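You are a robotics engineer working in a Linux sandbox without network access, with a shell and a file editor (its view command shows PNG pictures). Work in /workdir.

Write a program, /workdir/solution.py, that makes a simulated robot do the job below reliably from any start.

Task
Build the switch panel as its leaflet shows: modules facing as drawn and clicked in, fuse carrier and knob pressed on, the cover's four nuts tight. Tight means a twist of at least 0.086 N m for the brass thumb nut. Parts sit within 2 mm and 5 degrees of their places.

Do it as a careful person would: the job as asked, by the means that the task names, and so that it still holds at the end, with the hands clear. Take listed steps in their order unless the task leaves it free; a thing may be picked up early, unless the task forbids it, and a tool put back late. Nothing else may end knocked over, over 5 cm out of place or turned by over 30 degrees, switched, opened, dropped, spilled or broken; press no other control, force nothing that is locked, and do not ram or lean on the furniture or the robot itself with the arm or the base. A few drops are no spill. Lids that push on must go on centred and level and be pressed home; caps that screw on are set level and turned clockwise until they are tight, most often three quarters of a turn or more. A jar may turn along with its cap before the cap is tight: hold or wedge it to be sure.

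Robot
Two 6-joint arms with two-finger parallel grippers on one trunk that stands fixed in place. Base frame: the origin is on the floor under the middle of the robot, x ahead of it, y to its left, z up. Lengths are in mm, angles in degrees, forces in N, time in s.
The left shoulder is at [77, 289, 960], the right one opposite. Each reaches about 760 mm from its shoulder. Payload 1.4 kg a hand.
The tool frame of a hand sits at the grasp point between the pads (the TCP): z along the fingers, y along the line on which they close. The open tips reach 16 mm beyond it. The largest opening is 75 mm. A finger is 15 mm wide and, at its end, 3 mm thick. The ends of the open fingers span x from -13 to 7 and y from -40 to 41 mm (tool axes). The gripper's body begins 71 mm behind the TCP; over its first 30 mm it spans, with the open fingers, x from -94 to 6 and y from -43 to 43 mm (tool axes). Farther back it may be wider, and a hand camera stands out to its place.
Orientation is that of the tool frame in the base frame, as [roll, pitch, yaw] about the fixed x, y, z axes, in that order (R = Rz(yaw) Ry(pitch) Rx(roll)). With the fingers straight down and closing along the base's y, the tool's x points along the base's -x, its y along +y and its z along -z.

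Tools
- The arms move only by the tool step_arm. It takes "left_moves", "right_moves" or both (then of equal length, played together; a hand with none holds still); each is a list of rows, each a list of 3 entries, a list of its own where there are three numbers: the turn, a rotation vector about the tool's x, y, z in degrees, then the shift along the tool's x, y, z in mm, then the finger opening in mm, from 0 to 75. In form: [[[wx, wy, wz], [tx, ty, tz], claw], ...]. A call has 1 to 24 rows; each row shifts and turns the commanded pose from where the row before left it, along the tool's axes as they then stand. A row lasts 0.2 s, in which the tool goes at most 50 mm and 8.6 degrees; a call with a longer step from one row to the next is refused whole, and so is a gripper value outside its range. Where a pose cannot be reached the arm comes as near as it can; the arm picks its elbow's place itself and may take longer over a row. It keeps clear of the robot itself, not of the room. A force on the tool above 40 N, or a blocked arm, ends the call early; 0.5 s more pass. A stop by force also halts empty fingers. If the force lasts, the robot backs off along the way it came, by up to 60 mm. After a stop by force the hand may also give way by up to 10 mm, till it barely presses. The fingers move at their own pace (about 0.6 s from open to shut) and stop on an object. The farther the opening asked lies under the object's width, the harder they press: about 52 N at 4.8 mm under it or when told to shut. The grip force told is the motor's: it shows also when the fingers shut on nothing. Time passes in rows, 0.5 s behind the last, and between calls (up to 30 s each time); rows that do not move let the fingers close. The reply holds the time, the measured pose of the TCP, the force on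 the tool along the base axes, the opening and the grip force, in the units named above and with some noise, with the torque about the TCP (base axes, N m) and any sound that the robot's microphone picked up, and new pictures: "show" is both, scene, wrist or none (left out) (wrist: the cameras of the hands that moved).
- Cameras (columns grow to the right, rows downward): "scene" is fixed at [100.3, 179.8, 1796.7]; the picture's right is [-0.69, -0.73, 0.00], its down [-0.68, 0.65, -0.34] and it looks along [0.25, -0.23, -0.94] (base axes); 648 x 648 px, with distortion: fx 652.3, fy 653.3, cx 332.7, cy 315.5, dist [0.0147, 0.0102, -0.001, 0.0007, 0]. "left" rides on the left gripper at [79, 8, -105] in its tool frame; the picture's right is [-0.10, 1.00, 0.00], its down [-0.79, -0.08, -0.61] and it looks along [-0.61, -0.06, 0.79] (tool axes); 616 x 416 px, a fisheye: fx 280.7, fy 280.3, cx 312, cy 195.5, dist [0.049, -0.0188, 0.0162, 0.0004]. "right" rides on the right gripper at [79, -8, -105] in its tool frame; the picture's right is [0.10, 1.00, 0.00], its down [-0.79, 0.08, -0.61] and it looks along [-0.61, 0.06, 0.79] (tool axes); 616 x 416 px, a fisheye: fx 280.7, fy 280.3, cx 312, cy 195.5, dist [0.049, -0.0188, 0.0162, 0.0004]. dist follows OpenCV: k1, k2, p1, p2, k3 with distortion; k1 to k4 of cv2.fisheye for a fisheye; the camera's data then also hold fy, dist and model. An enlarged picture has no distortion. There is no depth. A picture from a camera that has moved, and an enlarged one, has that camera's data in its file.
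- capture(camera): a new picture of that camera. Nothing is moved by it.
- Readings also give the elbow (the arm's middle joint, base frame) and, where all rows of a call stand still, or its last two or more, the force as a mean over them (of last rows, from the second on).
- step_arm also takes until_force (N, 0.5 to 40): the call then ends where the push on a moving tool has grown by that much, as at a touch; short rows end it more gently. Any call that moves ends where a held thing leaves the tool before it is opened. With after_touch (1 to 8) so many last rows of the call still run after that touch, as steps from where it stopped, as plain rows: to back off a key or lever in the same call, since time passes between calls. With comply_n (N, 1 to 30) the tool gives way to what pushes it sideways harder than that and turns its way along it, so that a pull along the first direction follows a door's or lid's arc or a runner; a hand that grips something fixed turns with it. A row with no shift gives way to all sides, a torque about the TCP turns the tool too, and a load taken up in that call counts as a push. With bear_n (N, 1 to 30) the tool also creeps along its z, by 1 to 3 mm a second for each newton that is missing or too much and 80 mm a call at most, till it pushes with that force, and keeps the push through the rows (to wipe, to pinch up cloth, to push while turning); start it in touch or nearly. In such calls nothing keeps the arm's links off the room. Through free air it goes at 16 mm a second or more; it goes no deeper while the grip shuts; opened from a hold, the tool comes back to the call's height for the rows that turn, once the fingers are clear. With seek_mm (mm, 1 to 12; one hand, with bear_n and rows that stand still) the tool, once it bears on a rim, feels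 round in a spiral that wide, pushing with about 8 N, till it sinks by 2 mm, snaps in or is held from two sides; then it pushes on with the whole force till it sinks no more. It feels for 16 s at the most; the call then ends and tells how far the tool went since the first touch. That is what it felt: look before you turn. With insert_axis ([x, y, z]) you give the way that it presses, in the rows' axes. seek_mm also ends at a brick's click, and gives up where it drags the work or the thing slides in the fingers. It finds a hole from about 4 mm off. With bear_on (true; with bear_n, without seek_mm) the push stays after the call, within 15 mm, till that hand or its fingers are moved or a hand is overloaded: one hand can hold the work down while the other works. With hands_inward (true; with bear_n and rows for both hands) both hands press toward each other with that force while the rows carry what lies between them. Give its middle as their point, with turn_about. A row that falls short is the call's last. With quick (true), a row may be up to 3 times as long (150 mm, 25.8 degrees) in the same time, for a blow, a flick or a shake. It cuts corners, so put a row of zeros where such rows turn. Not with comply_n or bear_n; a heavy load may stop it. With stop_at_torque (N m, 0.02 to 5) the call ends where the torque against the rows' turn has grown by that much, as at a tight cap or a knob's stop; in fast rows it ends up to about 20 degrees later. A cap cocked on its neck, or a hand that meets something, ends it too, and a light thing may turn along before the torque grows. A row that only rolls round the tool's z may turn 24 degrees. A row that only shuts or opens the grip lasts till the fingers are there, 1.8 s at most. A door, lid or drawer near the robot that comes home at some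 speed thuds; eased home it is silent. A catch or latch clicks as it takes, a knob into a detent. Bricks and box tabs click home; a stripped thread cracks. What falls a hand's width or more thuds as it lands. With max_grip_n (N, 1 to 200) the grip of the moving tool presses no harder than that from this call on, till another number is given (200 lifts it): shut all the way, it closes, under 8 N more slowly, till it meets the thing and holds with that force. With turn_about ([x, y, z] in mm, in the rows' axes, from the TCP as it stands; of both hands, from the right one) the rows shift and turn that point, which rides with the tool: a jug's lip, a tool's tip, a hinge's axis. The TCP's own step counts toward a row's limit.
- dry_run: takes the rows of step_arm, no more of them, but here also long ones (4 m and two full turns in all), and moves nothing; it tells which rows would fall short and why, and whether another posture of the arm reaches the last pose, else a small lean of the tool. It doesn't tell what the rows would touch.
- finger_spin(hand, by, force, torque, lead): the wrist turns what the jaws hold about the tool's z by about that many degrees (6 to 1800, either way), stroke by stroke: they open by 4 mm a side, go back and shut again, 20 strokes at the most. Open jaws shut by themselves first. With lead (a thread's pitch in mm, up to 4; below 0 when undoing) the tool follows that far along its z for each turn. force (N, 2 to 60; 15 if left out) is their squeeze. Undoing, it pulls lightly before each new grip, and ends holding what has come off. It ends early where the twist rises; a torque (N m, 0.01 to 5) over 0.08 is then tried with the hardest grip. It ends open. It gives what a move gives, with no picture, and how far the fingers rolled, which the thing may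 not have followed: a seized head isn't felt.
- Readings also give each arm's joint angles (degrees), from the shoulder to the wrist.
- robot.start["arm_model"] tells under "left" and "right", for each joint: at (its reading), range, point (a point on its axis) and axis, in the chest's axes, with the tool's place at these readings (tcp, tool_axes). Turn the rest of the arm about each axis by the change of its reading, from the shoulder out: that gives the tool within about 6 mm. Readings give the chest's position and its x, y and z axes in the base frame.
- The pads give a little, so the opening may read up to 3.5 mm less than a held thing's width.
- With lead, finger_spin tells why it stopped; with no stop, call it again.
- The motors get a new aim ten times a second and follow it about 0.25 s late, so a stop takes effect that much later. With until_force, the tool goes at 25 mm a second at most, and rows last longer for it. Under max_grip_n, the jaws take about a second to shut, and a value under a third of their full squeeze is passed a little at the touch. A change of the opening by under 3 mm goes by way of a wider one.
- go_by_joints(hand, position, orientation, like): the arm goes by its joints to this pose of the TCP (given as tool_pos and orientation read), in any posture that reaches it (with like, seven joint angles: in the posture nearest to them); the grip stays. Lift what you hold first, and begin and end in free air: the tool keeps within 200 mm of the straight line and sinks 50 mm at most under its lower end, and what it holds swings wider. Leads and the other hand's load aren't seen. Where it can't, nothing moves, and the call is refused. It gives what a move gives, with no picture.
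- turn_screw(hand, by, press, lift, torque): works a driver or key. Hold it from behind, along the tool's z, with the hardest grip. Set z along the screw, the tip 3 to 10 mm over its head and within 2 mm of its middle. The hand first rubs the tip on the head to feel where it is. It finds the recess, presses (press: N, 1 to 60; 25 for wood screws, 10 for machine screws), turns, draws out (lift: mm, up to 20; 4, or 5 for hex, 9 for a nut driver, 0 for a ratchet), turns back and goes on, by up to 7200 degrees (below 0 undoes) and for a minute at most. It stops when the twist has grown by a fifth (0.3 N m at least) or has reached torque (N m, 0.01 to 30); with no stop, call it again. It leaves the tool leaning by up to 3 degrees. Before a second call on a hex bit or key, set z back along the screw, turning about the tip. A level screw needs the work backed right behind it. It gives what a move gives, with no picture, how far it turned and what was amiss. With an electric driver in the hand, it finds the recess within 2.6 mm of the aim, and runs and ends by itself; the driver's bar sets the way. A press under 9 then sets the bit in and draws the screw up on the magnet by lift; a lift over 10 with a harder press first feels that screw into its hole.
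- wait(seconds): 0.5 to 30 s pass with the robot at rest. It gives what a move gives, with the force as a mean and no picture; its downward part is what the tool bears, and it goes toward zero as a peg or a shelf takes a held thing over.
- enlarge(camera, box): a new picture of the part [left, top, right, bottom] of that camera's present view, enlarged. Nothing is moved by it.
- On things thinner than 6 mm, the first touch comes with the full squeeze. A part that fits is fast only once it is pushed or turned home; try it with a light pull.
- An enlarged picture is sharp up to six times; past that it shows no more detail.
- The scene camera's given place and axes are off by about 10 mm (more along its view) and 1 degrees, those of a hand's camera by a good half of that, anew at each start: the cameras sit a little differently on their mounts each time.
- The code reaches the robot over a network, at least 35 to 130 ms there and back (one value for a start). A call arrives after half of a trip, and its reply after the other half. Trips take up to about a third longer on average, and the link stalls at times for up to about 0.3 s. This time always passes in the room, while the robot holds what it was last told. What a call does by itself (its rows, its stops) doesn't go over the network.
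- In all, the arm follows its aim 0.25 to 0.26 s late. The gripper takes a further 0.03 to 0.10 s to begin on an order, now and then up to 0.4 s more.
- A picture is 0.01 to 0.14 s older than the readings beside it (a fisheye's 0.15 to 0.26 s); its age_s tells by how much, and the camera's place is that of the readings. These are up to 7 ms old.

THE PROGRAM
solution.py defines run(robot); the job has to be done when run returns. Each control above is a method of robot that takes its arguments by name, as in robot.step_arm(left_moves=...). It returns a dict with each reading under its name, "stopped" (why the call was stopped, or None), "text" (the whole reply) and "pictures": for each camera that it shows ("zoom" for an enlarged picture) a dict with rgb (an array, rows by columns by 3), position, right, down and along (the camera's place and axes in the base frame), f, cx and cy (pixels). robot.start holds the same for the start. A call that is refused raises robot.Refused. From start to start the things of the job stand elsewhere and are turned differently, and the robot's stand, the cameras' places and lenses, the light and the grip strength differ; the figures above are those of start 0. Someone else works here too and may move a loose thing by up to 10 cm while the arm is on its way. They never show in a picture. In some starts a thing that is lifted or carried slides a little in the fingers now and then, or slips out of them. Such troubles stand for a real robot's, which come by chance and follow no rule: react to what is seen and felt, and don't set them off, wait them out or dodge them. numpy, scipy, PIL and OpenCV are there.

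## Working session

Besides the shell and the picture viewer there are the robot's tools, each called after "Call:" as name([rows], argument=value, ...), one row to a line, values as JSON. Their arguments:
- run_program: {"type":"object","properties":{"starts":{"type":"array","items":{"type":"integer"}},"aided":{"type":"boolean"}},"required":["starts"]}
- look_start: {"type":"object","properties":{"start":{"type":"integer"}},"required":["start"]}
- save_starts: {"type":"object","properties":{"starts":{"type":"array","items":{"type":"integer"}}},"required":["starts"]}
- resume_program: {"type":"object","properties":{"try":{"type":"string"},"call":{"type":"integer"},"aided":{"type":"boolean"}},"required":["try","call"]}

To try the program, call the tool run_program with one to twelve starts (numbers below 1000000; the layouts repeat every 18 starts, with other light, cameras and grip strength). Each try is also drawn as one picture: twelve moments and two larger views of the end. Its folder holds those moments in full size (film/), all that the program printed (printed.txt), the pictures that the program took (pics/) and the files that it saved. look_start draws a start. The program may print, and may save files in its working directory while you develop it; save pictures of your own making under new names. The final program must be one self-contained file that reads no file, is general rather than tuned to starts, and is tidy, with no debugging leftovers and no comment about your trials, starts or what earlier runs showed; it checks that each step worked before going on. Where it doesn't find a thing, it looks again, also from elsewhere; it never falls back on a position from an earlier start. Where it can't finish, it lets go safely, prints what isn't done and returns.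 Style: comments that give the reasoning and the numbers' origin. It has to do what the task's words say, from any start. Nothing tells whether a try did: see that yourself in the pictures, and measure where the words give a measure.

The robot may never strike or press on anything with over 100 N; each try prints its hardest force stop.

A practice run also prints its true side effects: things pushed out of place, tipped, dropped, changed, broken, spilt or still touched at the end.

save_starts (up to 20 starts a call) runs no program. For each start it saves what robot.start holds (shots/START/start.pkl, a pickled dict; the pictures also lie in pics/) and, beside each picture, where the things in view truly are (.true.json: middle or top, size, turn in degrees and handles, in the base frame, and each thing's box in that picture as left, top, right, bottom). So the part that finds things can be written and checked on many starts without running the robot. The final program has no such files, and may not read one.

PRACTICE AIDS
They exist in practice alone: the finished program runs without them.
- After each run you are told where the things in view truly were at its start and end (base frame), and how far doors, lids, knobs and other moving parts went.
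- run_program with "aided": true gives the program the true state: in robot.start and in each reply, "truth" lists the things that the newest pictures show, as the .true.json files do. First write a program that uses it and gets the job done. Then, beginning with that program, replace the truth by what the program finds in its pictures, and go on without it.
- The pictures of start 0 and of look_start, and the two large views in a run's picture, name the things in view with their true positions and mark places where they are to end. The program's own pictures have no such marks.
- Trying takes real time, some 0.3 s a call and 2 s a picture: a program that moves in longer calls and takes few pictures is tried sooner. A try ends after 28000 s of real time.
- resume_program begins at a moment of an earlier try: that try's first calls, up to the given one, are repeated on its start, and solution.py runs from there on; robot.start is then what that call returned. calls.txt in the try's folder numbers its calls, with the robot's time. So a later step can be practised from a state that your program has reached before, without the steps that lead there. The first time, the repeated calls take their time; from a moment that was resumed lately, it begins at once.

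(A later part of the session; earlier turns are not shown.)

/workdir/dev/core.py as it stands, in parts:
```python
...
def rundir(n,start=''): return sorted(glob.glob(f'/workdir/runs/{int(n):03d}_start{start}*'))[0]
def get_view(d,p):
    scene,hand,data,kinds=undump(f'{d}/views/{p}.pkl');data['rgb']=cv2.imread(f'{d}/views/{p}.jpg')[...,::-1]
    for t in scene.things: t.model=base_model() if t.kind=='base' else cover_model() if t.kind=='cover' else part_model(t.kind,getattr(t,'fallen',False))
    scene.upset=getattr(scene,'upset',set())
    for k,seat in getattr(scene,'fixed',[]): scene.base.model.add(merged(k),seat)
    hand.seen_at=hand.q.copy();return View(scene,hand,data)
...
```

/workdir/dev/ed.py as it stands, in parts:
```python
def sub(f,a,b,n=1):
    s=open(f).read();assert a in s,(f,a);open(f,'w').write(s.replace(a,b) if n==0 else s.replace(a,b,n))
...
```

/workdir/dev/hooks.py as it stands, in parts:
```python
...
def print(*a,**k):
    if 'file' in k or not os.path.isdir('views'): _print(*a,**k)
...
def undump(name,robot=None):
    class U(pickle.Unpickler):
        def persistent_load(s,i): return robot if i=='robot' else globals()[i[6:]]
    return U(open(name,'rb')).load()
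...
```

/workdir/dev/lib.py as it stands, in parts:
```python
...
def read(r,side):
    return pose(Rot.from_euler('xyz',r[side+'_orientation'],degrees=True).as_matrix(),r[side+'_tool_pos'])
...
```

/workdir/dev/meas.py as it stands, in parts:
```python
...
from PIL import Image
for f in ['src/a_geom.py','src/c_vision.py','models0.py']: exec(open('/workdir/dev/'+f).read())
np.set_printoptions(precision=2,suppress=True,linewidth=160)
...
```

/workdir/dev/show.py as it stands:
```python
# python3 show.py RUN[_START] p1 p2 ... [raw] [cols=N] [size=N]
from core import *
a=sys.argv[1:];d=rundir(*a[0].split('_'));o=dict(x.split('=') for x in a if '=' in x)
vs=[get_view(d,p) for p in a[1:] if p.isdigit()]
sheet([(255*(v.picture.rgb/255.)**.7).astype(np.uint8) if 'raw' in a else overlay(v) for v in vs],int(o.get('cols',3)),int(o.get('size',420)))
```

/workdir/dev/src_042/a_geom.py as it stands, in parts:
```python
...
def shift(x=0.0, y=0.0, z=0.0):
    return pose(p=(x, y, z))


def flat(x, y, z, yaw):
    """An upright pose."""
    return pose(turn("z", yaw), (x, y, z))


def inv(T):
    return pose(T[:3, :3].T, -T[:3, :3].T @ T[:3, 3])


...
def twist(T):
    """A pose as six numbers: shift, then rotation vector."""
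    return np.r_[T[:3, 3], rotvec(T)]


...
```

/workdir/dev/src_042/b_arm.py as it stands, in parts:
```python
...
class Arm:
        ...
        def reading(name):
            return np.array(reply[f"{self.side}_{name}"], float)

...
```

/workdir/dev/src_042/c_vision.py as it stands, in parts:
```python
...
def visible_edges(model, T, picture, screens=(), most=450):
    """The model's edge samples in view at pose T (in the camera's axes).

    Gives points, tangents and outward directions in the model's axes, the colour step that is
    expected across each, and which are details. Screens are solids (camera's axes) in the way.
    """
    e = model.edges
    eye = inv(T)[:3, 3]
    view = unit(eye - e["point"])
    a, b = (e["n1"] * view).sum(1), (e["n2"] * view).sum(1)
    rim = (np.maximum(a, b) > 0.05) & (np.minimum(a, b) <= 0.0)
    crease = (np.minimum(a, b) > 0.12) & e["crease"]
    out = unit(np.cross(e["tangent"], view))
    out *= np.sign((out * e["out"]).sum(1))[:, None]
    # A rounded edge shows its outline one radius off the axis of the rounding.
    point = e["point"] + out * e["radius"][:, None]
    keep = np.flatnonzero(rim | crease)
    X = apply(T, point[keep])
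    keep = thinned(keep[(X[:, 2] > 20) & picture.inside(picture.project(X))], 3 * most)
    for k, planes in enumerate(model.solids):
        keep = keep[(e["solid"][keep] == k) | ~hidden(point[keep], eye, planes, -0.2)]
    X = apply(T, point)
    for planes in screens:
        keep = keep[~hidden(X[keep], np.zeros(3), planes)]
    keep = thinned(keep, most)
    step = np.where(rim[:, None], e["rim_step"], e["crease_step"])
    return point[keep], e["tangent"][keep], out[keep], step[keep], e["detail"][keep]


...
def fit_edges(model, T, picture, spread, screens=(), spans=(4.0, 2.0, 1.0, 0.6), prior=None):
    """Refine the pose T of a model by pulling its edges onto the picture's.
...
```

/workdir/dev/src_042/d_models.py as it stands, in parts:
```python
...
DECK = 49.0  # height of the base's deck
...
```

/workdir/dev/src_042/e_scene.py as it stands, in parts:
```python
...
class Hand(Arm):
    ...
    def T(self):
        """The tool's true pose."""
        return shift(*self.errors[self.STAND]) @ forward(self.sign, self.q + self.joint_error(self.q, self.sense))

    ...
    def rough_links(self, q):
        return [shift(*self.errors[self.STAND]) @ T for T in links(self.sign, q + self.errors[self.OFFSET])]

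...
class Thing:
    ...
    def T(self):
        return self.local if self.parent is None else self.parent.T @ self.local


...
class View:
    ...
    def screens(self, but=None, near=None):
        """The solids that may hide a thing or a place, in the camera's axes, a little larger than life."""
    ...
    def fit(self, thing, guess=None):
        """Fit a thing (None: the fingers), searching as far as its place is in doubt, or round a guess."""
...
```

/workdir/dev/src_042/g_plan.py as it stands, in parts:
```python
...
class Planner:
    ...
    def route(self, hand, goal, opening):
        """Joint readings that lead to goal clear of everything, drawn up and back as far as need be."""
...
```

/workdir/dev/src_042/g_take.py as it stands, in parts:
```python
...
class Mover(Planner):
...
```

View /workdir/dev/v/a.png

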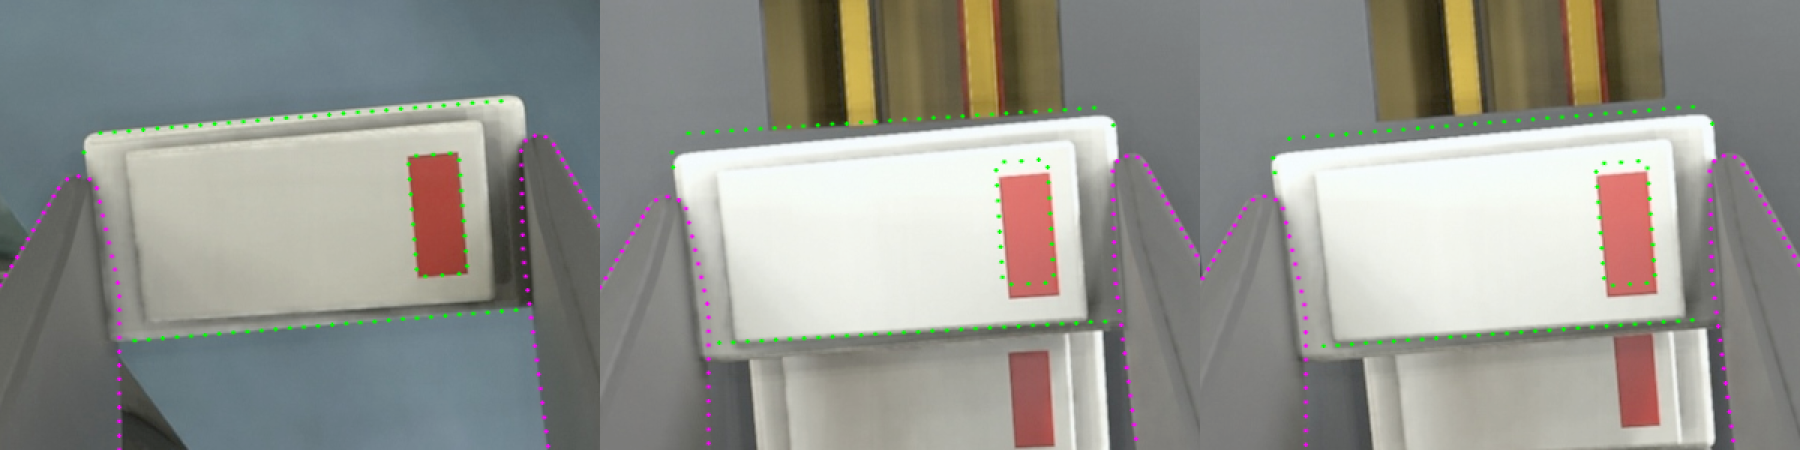

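```bash
cd /workdir/dev; sed -n 175,230p src/d_models.py; cat st.py; python3 st.py 042 | tail -30
```

```text
    elif kind == "nut":
        model.block(circle(19), 4, 14, WARM, 0.5)
        model.hole(circle(5.5, corners=12), 0, 14, ANY, solid=1)
        model.mark(at(circle(5.5, corners=12)[::-1], -0.1), DARK)
    elif kind == "fuse base":
        model.mark(at(rectangle(9.8, 22.2), FLANGE), DARK)
    elif kind == "lamp":
        model.block(rectangle(14.5, 27.1), FLANGE - 2, FLANGE + 3, RED, 0.8, bottom=False, sides=False)
    elif kind == "rocker":
        key, mark = rectangle(17, 36), rectangle(12, 5, 0, -13)
        model.solid(np.r_[at(key, FLANGE), at(key, 33.2 - key[:, 1] / 9.5)])
        model.mark(at(mark, 33.5 - mark[:, 1] / 9.5), RED)
    elif kind == "dimmer":
        model.solid(np.r_[at(circle(6, corners=8), FLANGE), at(circle(6, corners=8), FLANGE + 10)])
        for angle in np.radians([-120, -72, -24, 24, 72, 120]):
            model.mark(at(circle(2.1, 17.5 * np.sin(angle), 17.5 * np.cos(angle), 8), FLANGE), DARK)
    elif kind == "usb":
        model.mark(at(circle(3.4, 15.1, 16.2, 12), FLANGE), BRIGHT)
        for y in (4.2, -10.9):
            model.mark(at(rectangle(16.3, 8.3, 0, y), FLANGE), BRIGHT)
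    elif kind == "socket":
        for diameter, x, y in ((8.2, 0, 10.5), (6, -9.5, -9.5), (6, 9.5, -9.5)):
            model.mark(at(circle(diameter, x, y, 14), FLANGE), DARK)
    return model


def resting(model, R):
    """The pose with the axes R in which a part touches the table, its middle over the origin."""
    lowest = (np.concatenate(model.corners) @ R[2]).min()
    return pose(R, (*-R[:2, 2] * model.height / 2, TABLE - lowest))


# The outline of one finger as its camera sees it (tool axes; y from the pad outward): up the
# slanting back edge, round the tip, and down the outside of the straight front.
FINGER_OUTLINE = np.array([[-43.3, 1.55, -26.8], [-8.1, -0.3, 13.85], [3.9, 0.15, 17.0], [5.45, 2.0, 16.2],
                           [5.15, 3.1, 15.0], [5.4, 7.6, -11.1], [5.7, 17.15, -34.6]])
# A finger's body in slices along the tool's z: (z, x of its back edge, thickness).
FINGER_SLICES = ((16.3, -5.0, 3.0), (-11.0, -33.0, 7.7), (-35.0, -58.0, 17.3), (-58.0, -75.0, 25.0))
FINGER_FRONT, FINGER_TIP = 5.7, 16.3


def hand_models(opening):
    """The fingers' outline, and the solids of the fingers and the gripper's body."""
    outline, body = Model(), Model()
    front = np.array([1.0, 0, 0])
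    for side in (-1, 1):
        mirror, apart = np.array([1, side, 1]), np.array([0, opening / 2, 0])
        points = (FINGER_OUTLINE + apart) * mirror
            outline.line(a, b, front, front, np.cross(b - a, [0.6, 0, -0.8]), ANY, ANY)
        slices = [(np.array([[x, y, z] for x in (back, FINGER_FRONT) for y in (-0.3, thickness)]) + apart) * mirror
                  for z, back, thickness in FINGER_SLICES]
        for a, b in zip(slices, slices[1:]):
            body.solid(np.r_[a, b])
    body.solid(np.r_[at(rectangle(108, 170, -42), -101), at(rectangle(108, 170, -42), -55)])
    return outline, body
import re,glob,sys,collections,numpy as np
run=sys.argv[1];rows=collections.defaultdict(list)
for d in sorted(glob.glob(f'/workdir/runs/{run}_start*')):
    L=open(d+'/log.txt').read().split('\n');kind=None;tries=[]
    for i,l in enumerate(L):
        if ' PLAN ' in l: kind=re.search(r'PLAN (.*?) (left|right)',l).group(1);tries=[];lean=re.search(r'lean \d+ (\d+)',l).group(1)
        if ' sunk ' in l:
            o=np.array(re.search(r'offset \[(.*?)\]',L[i-1]).group(1).split(),float);tries.append(o)
        if ' STEP ' in l or 'does not go in' in l:
            n=sum(1 for m in L[max(j for j in range(i) if ' sunk ' in L[j])+1:i] if ' offset ' in m)
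            if tries: rows[kind].append((d[-2:],len(tries),tries[-1],n,lean,'STEP' in l))
            tries=[]
for k,r in rows.items():
    print(k,len(r),'tries',dict(sorted(collections.Counter(x[1] for x in r).items())),'looks after',dict(sorted(collections.Counter(x[3] for x in r).items())))
    print('   z',np.sort([x[2][2] for x in r if x[5]]).round().astype(int).tolist(),' lat',np.sort([np.abs(x[2][:2]).max() for x in r if x[5]])[-5:].round(1))
    print('   many',[(x[0],x[1],x[4]) for x in r if x[1]>2+(k=='nut')])
fuse base 12 tries {1: 11, 3: 1} looks after {2: 12}
   z [8, 13, 13, 14, 14, 14, 14, 14, 14, 14, 14, 15]  lat [0.5 0.6 0.6 0.6 0.6]
   many [('74', 3, '25')]
lamp 12 tries {1: 11, 2: 1} looks after {2: 3, 3: 8, 4: 1}
   z [13, 13, 13, 13, 14, 14, 14, 14, 15, 15, 15, 16]  lat [0.6 0.8 1.1 1.7 1.9]
   many []
rocker 48 tries {1: 44, 2: 4} looks after {1: 1, 2: 47}
   z [6, 7, 8, 8, 9, 9, 9, 9, 9, 9, 9, 9, 9, 9, 10, 10, 10, 10, 10, 10, 10, 10, 10, 10, 10, 10, 11, 11, 11, 11, 11, 11, 11, 11, 11, 11, 11, 11, 11, 12, 12, 13, 13, 13, 15, 15, 15, 16]  lat [1.2 1.5 1.6 2.2 3.2]
   many []
dimmer 12 tries {1: 11, 2: 1} looks after {2: 12}
   z [7, 8, 8, 8, 8, 8, 9, 9, 9, 10, 13, 14]  lat [0.6 0.8 0.8 1.  1.7]
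   many []
usb 12 tries {1: 10, 2: 1, 4: 1} looks after {2: 12}
   z [5, 7, 8, 8, 9, 9, 9, 9, 9, 10, 12, 15]  lat [1.  1.2 1.5 1.5 2. ]
   many [('87', 4, '35')]
socket 37 tries {1: 32, 2: 1, 5: 4} looks after {0: 4, 2: 32, 3: 1}
   z [8, 8, 8, 8, 8, 8, 8, 9, 9, 9, 9, 9, 9, 9, 9, 9, 9, 9, 9, 9, 10, 10, 10, 10, 10, 10, 11, 11, 12, 12, 12, 13, 15]  lat [0.6 0.8 0.8 0.9 1.4]
   many [('76', 5, '35'), ('76', 5, '30'), ('76', 5, '40'), ('76', 5, '30')]
cover 10 tries {1: 10} looks after {1: 10}
   z [8, 8, 8, 9, 9, 9, 9, 9, 10, 11]  lat [0.6 0.8 0.8 0.9 1.3]
   many []
nut 37 tries {2: 21, 3: 9, 5: 5, 6: 1, 11: 1} looks after {0: 37}
   z [3, 3, 4, 4, 4, 4, 4, 4, 4, 4, 4, 4, 4, 4, 4, 4, 4, 4, 4, 4, 4, 4, 5, 5, 5, 5, 5, 5, 5, 5, 5, 5, 5, 5, 6, 7, 7]  lat [1.7 1.7 1.8 2.1 2.4]
   many [('72', 5, '20'), ('72', 5, '30'), ('77', 11, '25'), ('79', 5, '25'), ('87', 6, '30'), ('87', 5, '30'), ('89', 5, '0')]
knob 9 tries {1: 7, 2: 2} looks after {2: 9}
   z [0, 0, 0, 0, 1, 1, 1, 1, 1]  lat [0.4 0.4 0.5 0.6 0.7]
   many []
carrier 9 tries {1: 7, 2: 1, 3: 1} looks after {2: 9}
   z [-1, -1, 0, 0, 0, 0, 1, 1, 2]  lat [1.  1.3 1.3 1.3 1.3]
   many [('74', 3, '20')]
```

```bash
cd /workdir/dev; grep -n "^def \|^class \|^[A-Z]" src/f_find.py; sed -n '/^DRAWINGS/,/^def find_small/p' src/f_find.py | head -75; ./sm 042_76 "calib|large" 200 | head -20; grep " base " ../runs/042_start76*/track.txt | head -12 | cut -c1-120; python3 show.py 042_76 3 4 5 6 7 8 cols=3 size=380
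```

```text
5:def ramp(value, low, high):
9:def colours(rgb, grey):
24:class Plan:
50:def taken(view, things):
55:def silhouette(view, placed):
70:DRAWINGS = {
80:def locate_large(view, kind):
98:def find_large(view, thing):
126:def blobs(view, room):
147:class Guess:
165:def attitudes(kind, upset):
172:class Inspection:
240:def look_alike(view, thing):
250:def agreed(inspections):
DRAWINGS = {
    "base": (DECK, [("neutral", rectangle(270, 165))] + [("warm", rectangle(178, 38, 0, y)) for y in (-ROW, ROW)]),
    "filled base": (DECK, [("neutral", rectangle(270, 165))] + [("solid", rectangle(178, 38, 0, y)) for y in (-ROW, ROW)]),
    "cover": (COVER_REST + COVER_THICKNESS, [("solid", rectangle(277, 173)), ("brown", rectangle(277, 173))]
              + [("table", rectangle(181, 47, 0, y)) for y in (-ROW, ROW)]),
    "fallen cover": (DECK / 2, [("brown", rectangle(277, 173))] + [("not brown", rectangle(181, 47, 0, y)) for y in (-ROW, ROW)]),
    "panel": (DECK + COVER_THICKNESS, [("brown", rectangle(277, 173))] + [("neutral", rectangle(181, 47, 0, y)) for y in (-ROW, ROW)]),
}


def locate_large(view, kind):
    """The score and the likeliest pose (to half a turn) of the top of the base or the cover, by its colours."""
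    height, drawing = DRAWINGS[kind]
    plan, best = Plan(view, TABLE + height, 5.0), (0.0, None)
    names = list(dict.fromkeys(name for name, _ in drawing))
    for yaw in range(0, 180, 4):
        canvas = np.zeros((71, 71), np.uint8)
        for name, outline in drawing:
            corners = (outline @ turn("z", yaw)[:2, :2].T / plan.step + 35)[:, ::-1]
            cv2.fillConvexPoly(canvas, np.round(corners * 16).astype(np.int32), names.index(name) + 1, shift=4)
        score = np.prod([plan.mean(name, (canvas == k + 1).astype(np.float32), 0.3)
                         for k, name in enumerate(names) if (canvas == k + 1).any()], axis=0)
        if score.max() > best[0]:
            index = np.unravel_index(score.argmax(), score.shape)
            best = score.max(), flat(*plan.place(index), TABLE + height, yaw)
    return best


def find_large(view, thing):
    """Find the base or the cover by its colours, then by its edges; tells whether that worked."""
    score, top = locate_large(view, "fallen cover" if thing.lost else thing.looks)
    if score < 0.2:
        return False
    rough = flat(*top[:2, 3], TABLE + COVER_REST * (thing.kind == "cover"), yaw_of(top))
    if thing.known:  # it is the arm that is in doubt
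        fit = view.fit(thing, rough @ flat(0, 0, 0, 180 * round((yaw_of(thing.T) - yaw_of(rough)) / 180)))
        return fit.share > 0.7 and view.scene.absorb(view.hand, thing, fit)
    # The slots tell which way round the base lies. The cover may have fallen flat, or aslant on something.
    starts, spread = [rough @ flat(0, 0, 0, flip) for flip in range(0, SYMMETRY[thing.kind], 180)], (30, 0.2, 0.1, 6)
    if thing.lost:
        ray, spread = top[:3, 3] - view.camera[:3, 3], (30, 15, 6, 6)
        starts = [shift(*ray / ray[2] * higher) @ top for higher in (-24, -10, 8, 28)]
        starts += [top @ pose(turn(axis, way * tilt)) for axis, tilt in (("x", 16), ("y", 11)) for way in (-1, 1)]
    fits, last = [], thing.local
    for start in starts:
        view.scene.put(thing, start, None, spread)
        fits.append((view.fit(thing, start), start))
    fits.sort(key=lambda entry: -entry[0].share)
    fit, thing.local = fits[0]
    log("large", thing.kind, round(score, 2), [(round(f.share, 2), f.count) for f, _ in fits])  #DEV
    least = max([0.7] + [other.share + 0.04 for other, _ in fits[1:] if not thing.lost])
    if not (fit.share > least and fit.count > 120 and view.scene.absorb(view.hand, thing, fit)):
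        thing.known, thing.local = False, last
    return thing.known


def blobs(view, room):
    """The middles of the patches on the table that are of a part's size and no known thing."""
    plan = Plan(view, TABLE + 15, 2.0, view.scene.known)
    # A part that shows against a wall would merge with it, so only what shows against the table counts.
    eye, cells = view.camera[:3, 3], plan.place(np.moveaxis(np.indices(plan.known.shape), 0, -1))
    behind = eye[:2] + (cells - eye[:2]) * (eye[2] - TABLE) / (eye[2] - TABLE - 15)
    plan.known *= room.on_table(*np.moveaxis(behind - room.corner, -1, 0), 6)
    solid = cv2.morphologyEx((plan.maps["solid"] * plan.known > 0.5).astype(np.uint8), cv2.MORPH_CLOSE, np.ones((3, 3)))
    depth = cv2.GaussianBlur(cv2.distanceTransform(solid, cv2.DIST_L2, 5), (0, 0), 1.0) * plan.step
    ring = np.zeros((41, 41), np.float32)
    cv2.circle(ring, (20, 20), 18, 1, 4)
    peaks = (depth == cv2.dilate(depth, np.ones((13, 13)))) & (depth > 5) & (depth < 34) & (plan.mean("table", ring, 0.05) > 0.25)
    found = []
    for index in sorted(np.argwhere(peaks), key=lambda index: -depth[tuple(index)]):
        point = np.r_[plan.place(index), TABLE + 15]
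        if room.holds(point) and all(np.linalg.norm(point - other) > 22 for other in found):
            found.append(point)
    return found

8 c7 p0 enlarge ['stopped', 'text', '1.85 times; it has an f, cx and cy of its own', 'truth', 'pictures']
16 c14 p3 large base 0.42 [(np.float64(0.84), np.int64(378)), (np.float64(0.61), np.int64(274))]
16 c14 p3 calib right 0 1 [360. 475.] [537.11 23.34 740. 0. 0. 88.29]
23 c18 p4 calib right 70 2 [360. 460.] [536.17 24.09 740. 0.01 -0. 87.5 ]
29 c22 p5 calib right -40 3 [360. 450.] [536.7 23.81 740. 0.02 -0. 87.51]
38 c28 p6 calib left 0 1 [350. 465.] [521.33 32.96 740. 0.01 -0. 89.09]
44 c32 p7 calib left 70 2 [350. 465.] [520.49 32.8 740. 0.01 -0.01 89.3 ]
52 c36 p8 calib left -40 3 [350. 480.] [521.14 33.21 740. 0.01 -0.01 89.03]
58 c40 p9 large cover 0.61 [(np.float64(1.0), np.int64(449))]
p9 left wide base 1 0.91 301 chi 0.9 [ 1.14 -2.74 -2.79 -0.3  -0.32 -0.06]
p12 left wide base 1 0.82 370 chi 3.4 [ 3.88 -2.48 -0.57 -0.25 -0.24  0.69]
p14 left wide base 1 0.82 368 chi 1.8 [-2.21  2.05 -0.71  0.57  0.28 -0.09]
p15 right wide base 1 0.8 361 chi 3.5 [-5.99 -1.53 -3.95  0.11  0.83 -0.36]
p18 right wide base 1 0.83 317 chi 5.3 [-0.19  1.02 -4.01 -0.27  0.54  0.86]
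p29 right wide base 1 0.91 204 chi 1.0 [-1.16  2.07  0.15  0.27 -0.09 -0.07]
p32 left wide base 1 0.84 376 chi 2.7 [ 3.52 -1.61 -2.37 -0.27 -0.41 -0.04]
p35 right wide base 1 0.76 342 chi 0.6 [ 0.17 -0.03 -0.47 -0.17 -0.08 -0.17]
p38 left wide base 1 0.85 381 chi 0.8 [-1.17 -0.22 -0.23  0.25 -0.06  0.18]
p38 left wide fuse base 0 0.15 20 chi -1 [ 1.29 -5.24 -1.35  0.25 -0.16  0.44]
p41 left wide base 1 0.81 364 chi 0.7 [-1.32  2.33 -0.64  0.06 -0.08 -0.29]
p47 left wide base 1 0.84 377 chi 1.0 [ 0.18  2.14 -1.08  0.54  0.04  0.16]
```

```bash
cd /workdir/dev; cat > /tmp/e.py <<'E'
exec(open('ed.py').read())
sub('src/c_vision.py',"rim = (np.maximum(a, b) > 0.05) & (np.minimum(a, b) <= 0.0)","rim = (np.maximum(a, b) > 0) & (np.minimum(a, b) <= 0)")
E
cat ed.py; python3 /tmp/e.py; cat > /tmp/a.py <<'E'
exec(open('core.py').read())
for d in sorted(glob.glob('/workdir/runs/042_*')+glob.glob('/workdir/runs/037_*')):
    out=[]
    for p in (4,5,7,8):
        v=get_view(d,p);b=v.scene.base
        if not b.known: continue
        f=v.fit(b)
        s=[fit_edges(b.model,f.T@flat(0,0,0,y),v.picture,(3,3,3,1,1,1),v.screens(b),(2,1,.6)).share for y in (0,180)]
        out.append(f'{s[0]:.2f}/{s[1]:.2f}')
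    print(d[-12:],*out,flush=True)
E
time python3 /tmp/a.py
```

```text
def sub(f,a,b,n=1):
    s=open(f).read();assert a in s,(f,a);open(f,'w').write(s.replace(a,b) if n==0 else s.replace(a,b,n))
def between(f,a,b,new):
    s=open(f).read();i=s.index(a);j=s.index(b,i) if b else len(s);open(f,'w').write(s[:i]+new+s[j:])
/037_start60 0.95/0.84 0.88/0.81 0.91/0.82 0.83/0.75
/037_start61 0.90/0.82 0.88/0.79 0.82/0.74 0.79/0.73
/037_start62 0.96/0.88 0.88/0.81 0.92/0.82 0.85/0.79
/037_start63 0.90/0.81 0.83/0.76 0.89/0.80
/037_start64 0.88/0.78 0.79/0.71 0.91/0.81 0.87/0.78
/037_start65 0.95/0.84 0.84/0.78 0.85/0.74 0.86/0.78
/037_start66 0.92/0.83 0.82/0.75 0.89/0.79 0.87/0.79
/037_start67 0.90/0.80 0.88/0.82 0.91/0.82 0.93/0.84
/037_start68 0.93/0.84 0.84/0.77 0.92/0.80 0.91/0.82
/037_start69 0.90/0.82 0.88/0.81 0.88/0.77 0.82/0.76
/037_start70 0.93/0.82 0.88/0.79 0.93/0.84 0.93/0.85
/037_start71 0.93/0.84 0.87/0.77 0.86/0.77 0.88/0.82
042_start120 0.92/0.82 0.79/0.72 0.91/0.80 0.83/0.77
/042_start72 0.90/0.80 0.87/0.78 0.86/0.77 0.86/0.78
/042_start73 0.96/0.87 0.86/0.77 0.92/0.82 0.93/0.85
/042_start74 0.88/0.79 0.88/0.79 0.92/0.82 0.92/0.85
/042_start75 0.86/0.78 0.82/0.76 0.94/0.84 0.86/0.77
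/042_start76 0.65/0.73 0.71/0.76 0.71/0.82 0.75/0.80
/042_start77 0.97/0.86 0.94/0.85 0.94/0.85 0.87/0.79
/042_start79 0.79/0.71 0.78/0.73 0.88/0.82 0.84/0.77
/042_start80 0.94/0.85 0.78/0.72 0.90/0.80 0.88/0.80
/042_start85 0.93/0.83 0.88/0.82 0.93/0.83 0.89/0.78
/042_start87 0.83/0.75 0.85/0.79 0.88/0.78 0.85/0.78
/042_start89 0.97/0.87 0.87/0.78 0.97/0.86 0.93/0.85
real	0m10.003s
user	0m9.672s
sys	0m0.286s
```

```bash
cd /workdir/dev; cat > /tmp/b.py <<'E'
exec(open('core.py').read())
d=rundir(42,80)
job=undump(d+'/job_1229.pkl');v=get_view(d,291);sc=v.scene;pl=Mover(sc,job.room);h=v.hand;c=sc.cover
print('corner',job.room.corner,'base',twist(sc.base.T),'cover',twist(c.T))
for turn_ in (0,180):
    T=shift(z=37)@sc.base.T@shift(z=DECK)@flat(0,0,0,turn_)@inv(c.local)
    try: q=h.reading(T)
    except Trouble as e: print(e);continue
    path=np.r_[[h.q],pl.route(h,q,0)]
    for a,b in zip(path,path[1:]):
        for s in (0,.33,.67):
            Tt=h.rough_links(a+s*(b-a))[-1];print(turn_,(a+s*(b-a)).round(),Tt[:3,3].round(),twist(Tt@c.local).round())
E
python3 /tmp/b.py; python3 show.py 042_80 292 293 raw cols=2 size=420; grep -c "left the tool" ../runs/04[2]*/log.txt ../runs/037*/log.txt | tr '\n' ' '; grep -h -B3 "STOPPED.*left the tool" ../runs/042*/log.txt ../runs/037*/log.txt | grep -E "STOPPED" | cut -c1-90
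```

```text
corner [340. 490.] base [522.29  37.55 738.88  -0.12   0.05 -91.67] cover [534.73 370.32 767.65  -0.37   2.55   1.32]
0 [-8. 42. 90. 25. 87. -9.] [509. 370. 786.] [535. 371. 766.  -0.   3.   1.]
0 [-8. 37. 91. 31. 87. -9.] [499. 369. 823.] [525. 370. 803.  -0.   3.   1.]
0 [-8. 31. 91. 36. 87. -9.] [486. 366. 861.] [512. 367. 841.  -0.   3.   1.]
0 [-8. 25. 92. 41. 87. -9.] [469. 364. 896.] [495. 365. 876.  -0.   3.   1.]
0 [ -4.  24.  89.  49.  86. -15.] [458. 329. 914.] [483. 325. 893.  -0.   6.  -9.]
0 [  1.  22.  86.  56.  84. -20.] [442. 295. 934.] [464. 287. 911.  -0.   9. -19.]
0 [  6.  21.  83.  64.  82. -25.] [423. 266. 954.] [442. 253. 930.  -0.  11. -30.]
0 [ 13.  30.  70.  68.  79. -39.] [457. 213. 959.] [472. 194. 936.  -0.   9. -50.]
0 [ 19.  38.  56.  73.  74. -53.] [480. 150. 958.] [488. 125. 938.  -0.   5. -71.]
0 [ 26.  47.  43.  77.  71. -67.] [489.  82. 954.] [489.  54. 935.  -0.  -1. -92.]
0 [ 26.  51.  44.  72.  71. -67.] [504.  74. 919.] [503.  47. 900.  -0.  -1. -92.]
0 [ 26.  55.  45.  67.  71. -67.] [516.  68. 881.] [515.  41. 863.  -0.  -1. -92.]
a pose is out of the left arm's reach
../runs/042_start120/log.txt:2 ../runs/042_start72/log.txt:0 ../runs/042_start73/log.txt:0 ../runs/042_start74/log.txt:0 ../runs/042_start75/log.txt:2 ../runs/042_start76/log.txt:2 ../runs/042_start77/log.txt:0 ../runs/042_start79/log.txt:0 ../runs/042_start80/log.txt:2 ../runs/042_start85/log.txt:0 ../runs/042_start87/log.txt:0 ../runs/042_start89/log.txt:0 ../runs/037_start60/log.txt:0 ../runs/037_start61/log.txt:0 ../runs/037_start62/log.txt:0 ../runs/037_start63/log.txt:0 ../runs/037_start64/log.txt:0 ../runs/037_start65/log.txt:0 ../runs/037_start66/log.txt:2 ../runs/037_start67/log.txt:0 ../runs/037_start68/log.txt:2 ../runs/037_start69/log.txt:0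 ../runs/037_start70/log.txt:2 ../runs/037_start71/log.txt:0 [1394 c1124 p290] STOPPED step_arm stopped in row 9 (right hand): the held thing left the 
[1665 c1156 p251] STOPPED step_arm stopped in row 9 (right hand): the held thing left the 
[1095 c821 p209] STOPPED step_arm stopped in row 9 (right hand): the held thing left the t
[1621 c1248 p291] STOPPED step_arm stopped in row 24 (left hand): the held thing left the 
[2045 c1469 p447] STOPPED step_arm stopped in row 5 (left hand): the held thing left the t
[1653 c1012 p246] STOPPED step_arm stopped in row 8 (left hand): the held thing left the t
[ 866 c505 p124] STOPPED step_arm stopped in row 8 (right hand): the held thing left the t
```

```bash
cd /workdir/dev; ./rg 042_120 500 800 190 "PLAN|STEP|SCREW|TROUBLE|STOPPED|ADOPT|OUT OF|gone|dragged" | head -40; ./sm 042_120 "dragged|shove|GAP|SURVEY" 200
```

```text
c1856 p539 ADOPT True socket [418. -176. 758.] 78 ['three-pin sock [418. -189. 761.] tilt 78 yaw 138.0 foot -4']
c1856 p539 PLAN socket right 0.0 lean 47 30 tilt 77>0 [419. -175.] [395. -275.]
c1887 p546 ADOPT True socket [391. -274. 740.] 0 ['three-pin sock [401. -276. 755.] tilt 0 yaw -16.0 foot 0']
c1887 p546 PLAN socket right 0.2 lean 5 5 [392. -274.] 
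c1924 p555 STEP socket True 2552
c1924 p555 PLAN cover left 1.3 lean 5 5 [512. 373.] 
c1960 p563 STEP cover True 2609
c1960 p563 PLAN nut left 3.2 lean 0 0 [414. 228.] 
c2012 p575 SCREW left lean 0 150
c2178 p592 STEP nut True 2968
c2178 p592 PLAN nut right 4.2 lean 15 15 [472. -455.] 
c2191 p594 OUT OF STEP [0.21 -2.46 -0.96 3.09 0.27 -0.05] time: 2987.4
c2191 p594 TROUBLE the right arm fell short ['fit', 'fetch', 'pick', 'reach', 'slide', 'follow']
c2462 p687 ADOPT True nut [392. 443. 744.] 73 []
c2462 p687 PLAN nut left 18.3 lean 25 50 tilt 71>0 [393. 447.] [515. 250.]
c2466 p688 TROUBLE a pose is out of the left arm's reach ['fit', 'fetch', 'pick', 'reach', 'align', 'lower', 'reading']
c2548 p718 ADOPT True nut [631. 427. 735.] 52 []
c2548 p718 PLAN nut left 8.1 lean 31 5 tilt 55>90 [627. 419.] [470. 243.]
c2553 p719 TROUBLE the nut is not where it should be ['fit', 'fetch', 'pick', 'reach', 'sight']
c2575 p726 ADOPT True nut [632. 430. 737.] 51 []
c2575 p726 PLAN nut left 18.6 lean 27 10 tilt 55>90 [629. 423.] [470. 243.]
c2584 p728 TROUBLE the nut is not where it should be ['fit', 'fetch', 'pick', 'reach', 'align', 'sight']
c2608 p736 ADOPT True nut [628. 307. 752.] 127 []
c2608 p736 PLAN nut left 8.1 lean 48 15 tilt 123>90 [631. 307.] [412. 243.]
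c2613 p737 TROUBLE the nut is not where it should be ['fit', 'fetch', 'pick', 'reach', 'sight']
c2685 p762 ADOPT True nut [642. 391. 744.] 130 []
c2685 p762 PLAN nut left 9.8 lean 52 10 tilt 132>90 [636. 395.] [412. 243.]
c2690 p763 TROUBLE the nut is not where it should be ['fit', 'fetch', 'pick', 'reach', 'sight']
c2724 p774 ADOPT True nut [623. 428. 746.] 48 []
c2724 p774 PLAN nut left 11.2 lean 25 20 tilt 47>90 [621. 427.] [532. 273.]
c2732 p776 TROUBLE the nut is not where it should be ['fit', 'fetch', 'pick', 'reach', 'align', 'sight']
c2754 p783 ADOPT True nut [629. 306. 753.] 126 []
c2754 p783 PLAN nut left 9.6 lean 30 5 tilt 123>90 [632. 306.] [412. 243.]
c2759 p784 TROUBLE the nut is not where it should be ['fit', 'fetch', 'pick', 'reach', 'sight']
c2759 p784 STEP nut False 3658
551 c464 p139 SURVEY True 541 missing [] [295. 490.]
573 c490 p142 shove 33.0028150865208 72.0028150865208 [8.8 -0.2 1.7] [-32.96 -3.84 -2.16]
578 c494 p143 dragged 21.002815086520798 3.111090982041162 [443.8 29.2 739.04 0.02 0.05 -87.4 ] ([451.0, 36.0], -88.0)
624 c532 p152 GAP True
```

```bash
cd /workdir/dev; ./rg 042_120 592 604 200 | cut -c1-200; grep -E "^p(59[3-9]|60[0-2]) " ../runs/042_start120*/track.txt | cut -c1-110; python3 show.py 042_120 593 594 595 596 687 718 cols=3 size=420; cat ../runs/042_start120*/*.txt | grep -i "thumb nut" | tail -8 | cut -c1-300; ls ../runs/042_start120*/ | grep -v job_
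```

```text
c2160 p592 stroke 2084 149 m [0.02 -0.11 0.07] h [-0.09 -0.01 1.01] miss [1.29 0.85 1.74] T [-42.1 -19.7] yaw 117 tilt 0 foot 0.0
c2163 p592 twist 12 [0.06 0.07 0.02] 18.0
c2164 p592 twist 24 [0.02 0.08 0.04] 18.0
c2165 p592 twist 36 [0.07 0.05 0.02] 17.9
c2166 p592 twist 48 [0.11 0.05 0.05] 17.9
c2167 p592 twist 60 [0.14 -0.03 0.03] 17.9
c2168 p592 twist 72 [0.04 -0.01 0.11] 17.9
c2169 p592 twist 84 [0.02 -0.1 0.07] 17.2
c2170 p592 twist 96 [0.03 -0.07 0.11] 17.2
c2171 p592 twist 108 [0.05 0.02 0.19] 17.2
c2172 p592 twist 111 [-0.04 -0.09 0.17] 16.4
c2173 p592 twist 114 [-0.05 -0.04 0.23] 16.4
c2174 p592 twist 117 [0.08 0.15 0.24] 16.4
c2175 p592 twist 120 [-0.08 -0.16 0.26] 16.4
c2176 p592 twist 123 [0.1 0.13 0.31] 16.5
c2178 p592 STEP nut True 2968
c2178 p592 PLAN nut right 4.2 lean 15 15 [472. -455.] 
c2188 p594 align [0.72 0.86 2.67] [0.06 -0. 0.28] short [0.89 -0.29 1.69]
c2191 p594 OUT OF STEP [0.21 -2.46 -0.96 3.09 0.27 -0.05] time: 2987.4
c2191 p594 TROUBLE the right arm fell short ['fit', 'fetch', 'pick', 'reach', 'slide', 'follow']
c2204 p597 ident 1 [598. -488. 755.] [('nut', 0.0, 0), ('nut', 0.0, 44)]
c2210 p599 ident 1 [596. -488. 755.] [('nut', 0.0, 1), ('nut', 0.0, 44)]
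c2216 p601 ident 1 [384. -488. 755.] [('nut', 0.0, 1), ('nut', 0.0, 57)]
c2222 p603 ident 1 [386. -484. 755.] [('nut', 0.0, 0), ('nut', 0.0, 49)]
p593 right zoom nut 1 0.6 35 chi 9.3 [ 1.58 -3.96 -4.28 -0.35  0.24 -2.61]
p594 right zoom nut 1 0.68 42 chi 2.8 [ 0.56 -1.02 -1.49  0.43 -0.33 -0.62]
p595 right wide nut 0 0.68 45 chi -1 [-1.16  1.07 -0.42  0.13  0.14  0.17]
p595 right wide carrier 1 0.88 83 chi 0.5 [-0.04  0.47 -2.18  0.17  0.04 -0.03]
p595 right wide knob 1 0.86 74 chi 0.3 [ 0.22  0.31 -0.78  0.06  0.07 -0.06]
p595 right wide nut 0 0.68 45 chi -1 [-0.46  2.06 -0.78  0.05  0.02  0.27]
p596 right wide carrier 1 0.92 96 chi 0.9 [ 0.56  0.2  -1.48  0.22 -0.01  0.06]
p596 right wide knob 1 0.86 74 chi 0.2 [ 0.16  0.47 -0.59  0.04 -0.01  0.01]
p602 right wide carrier 1 0.81 82 chi 2.0 [ 1.35  2.09 -3.46  0.48  0.02  0.36]
p602 right wide knob 0 0.66 47 chi -1 [ 0.56  0.1  -0.86  0.08  0.16 -0.21]
calls.txt
film
film.png
log.txt
pics
printed.txt
solution.py
track.txt
views
```

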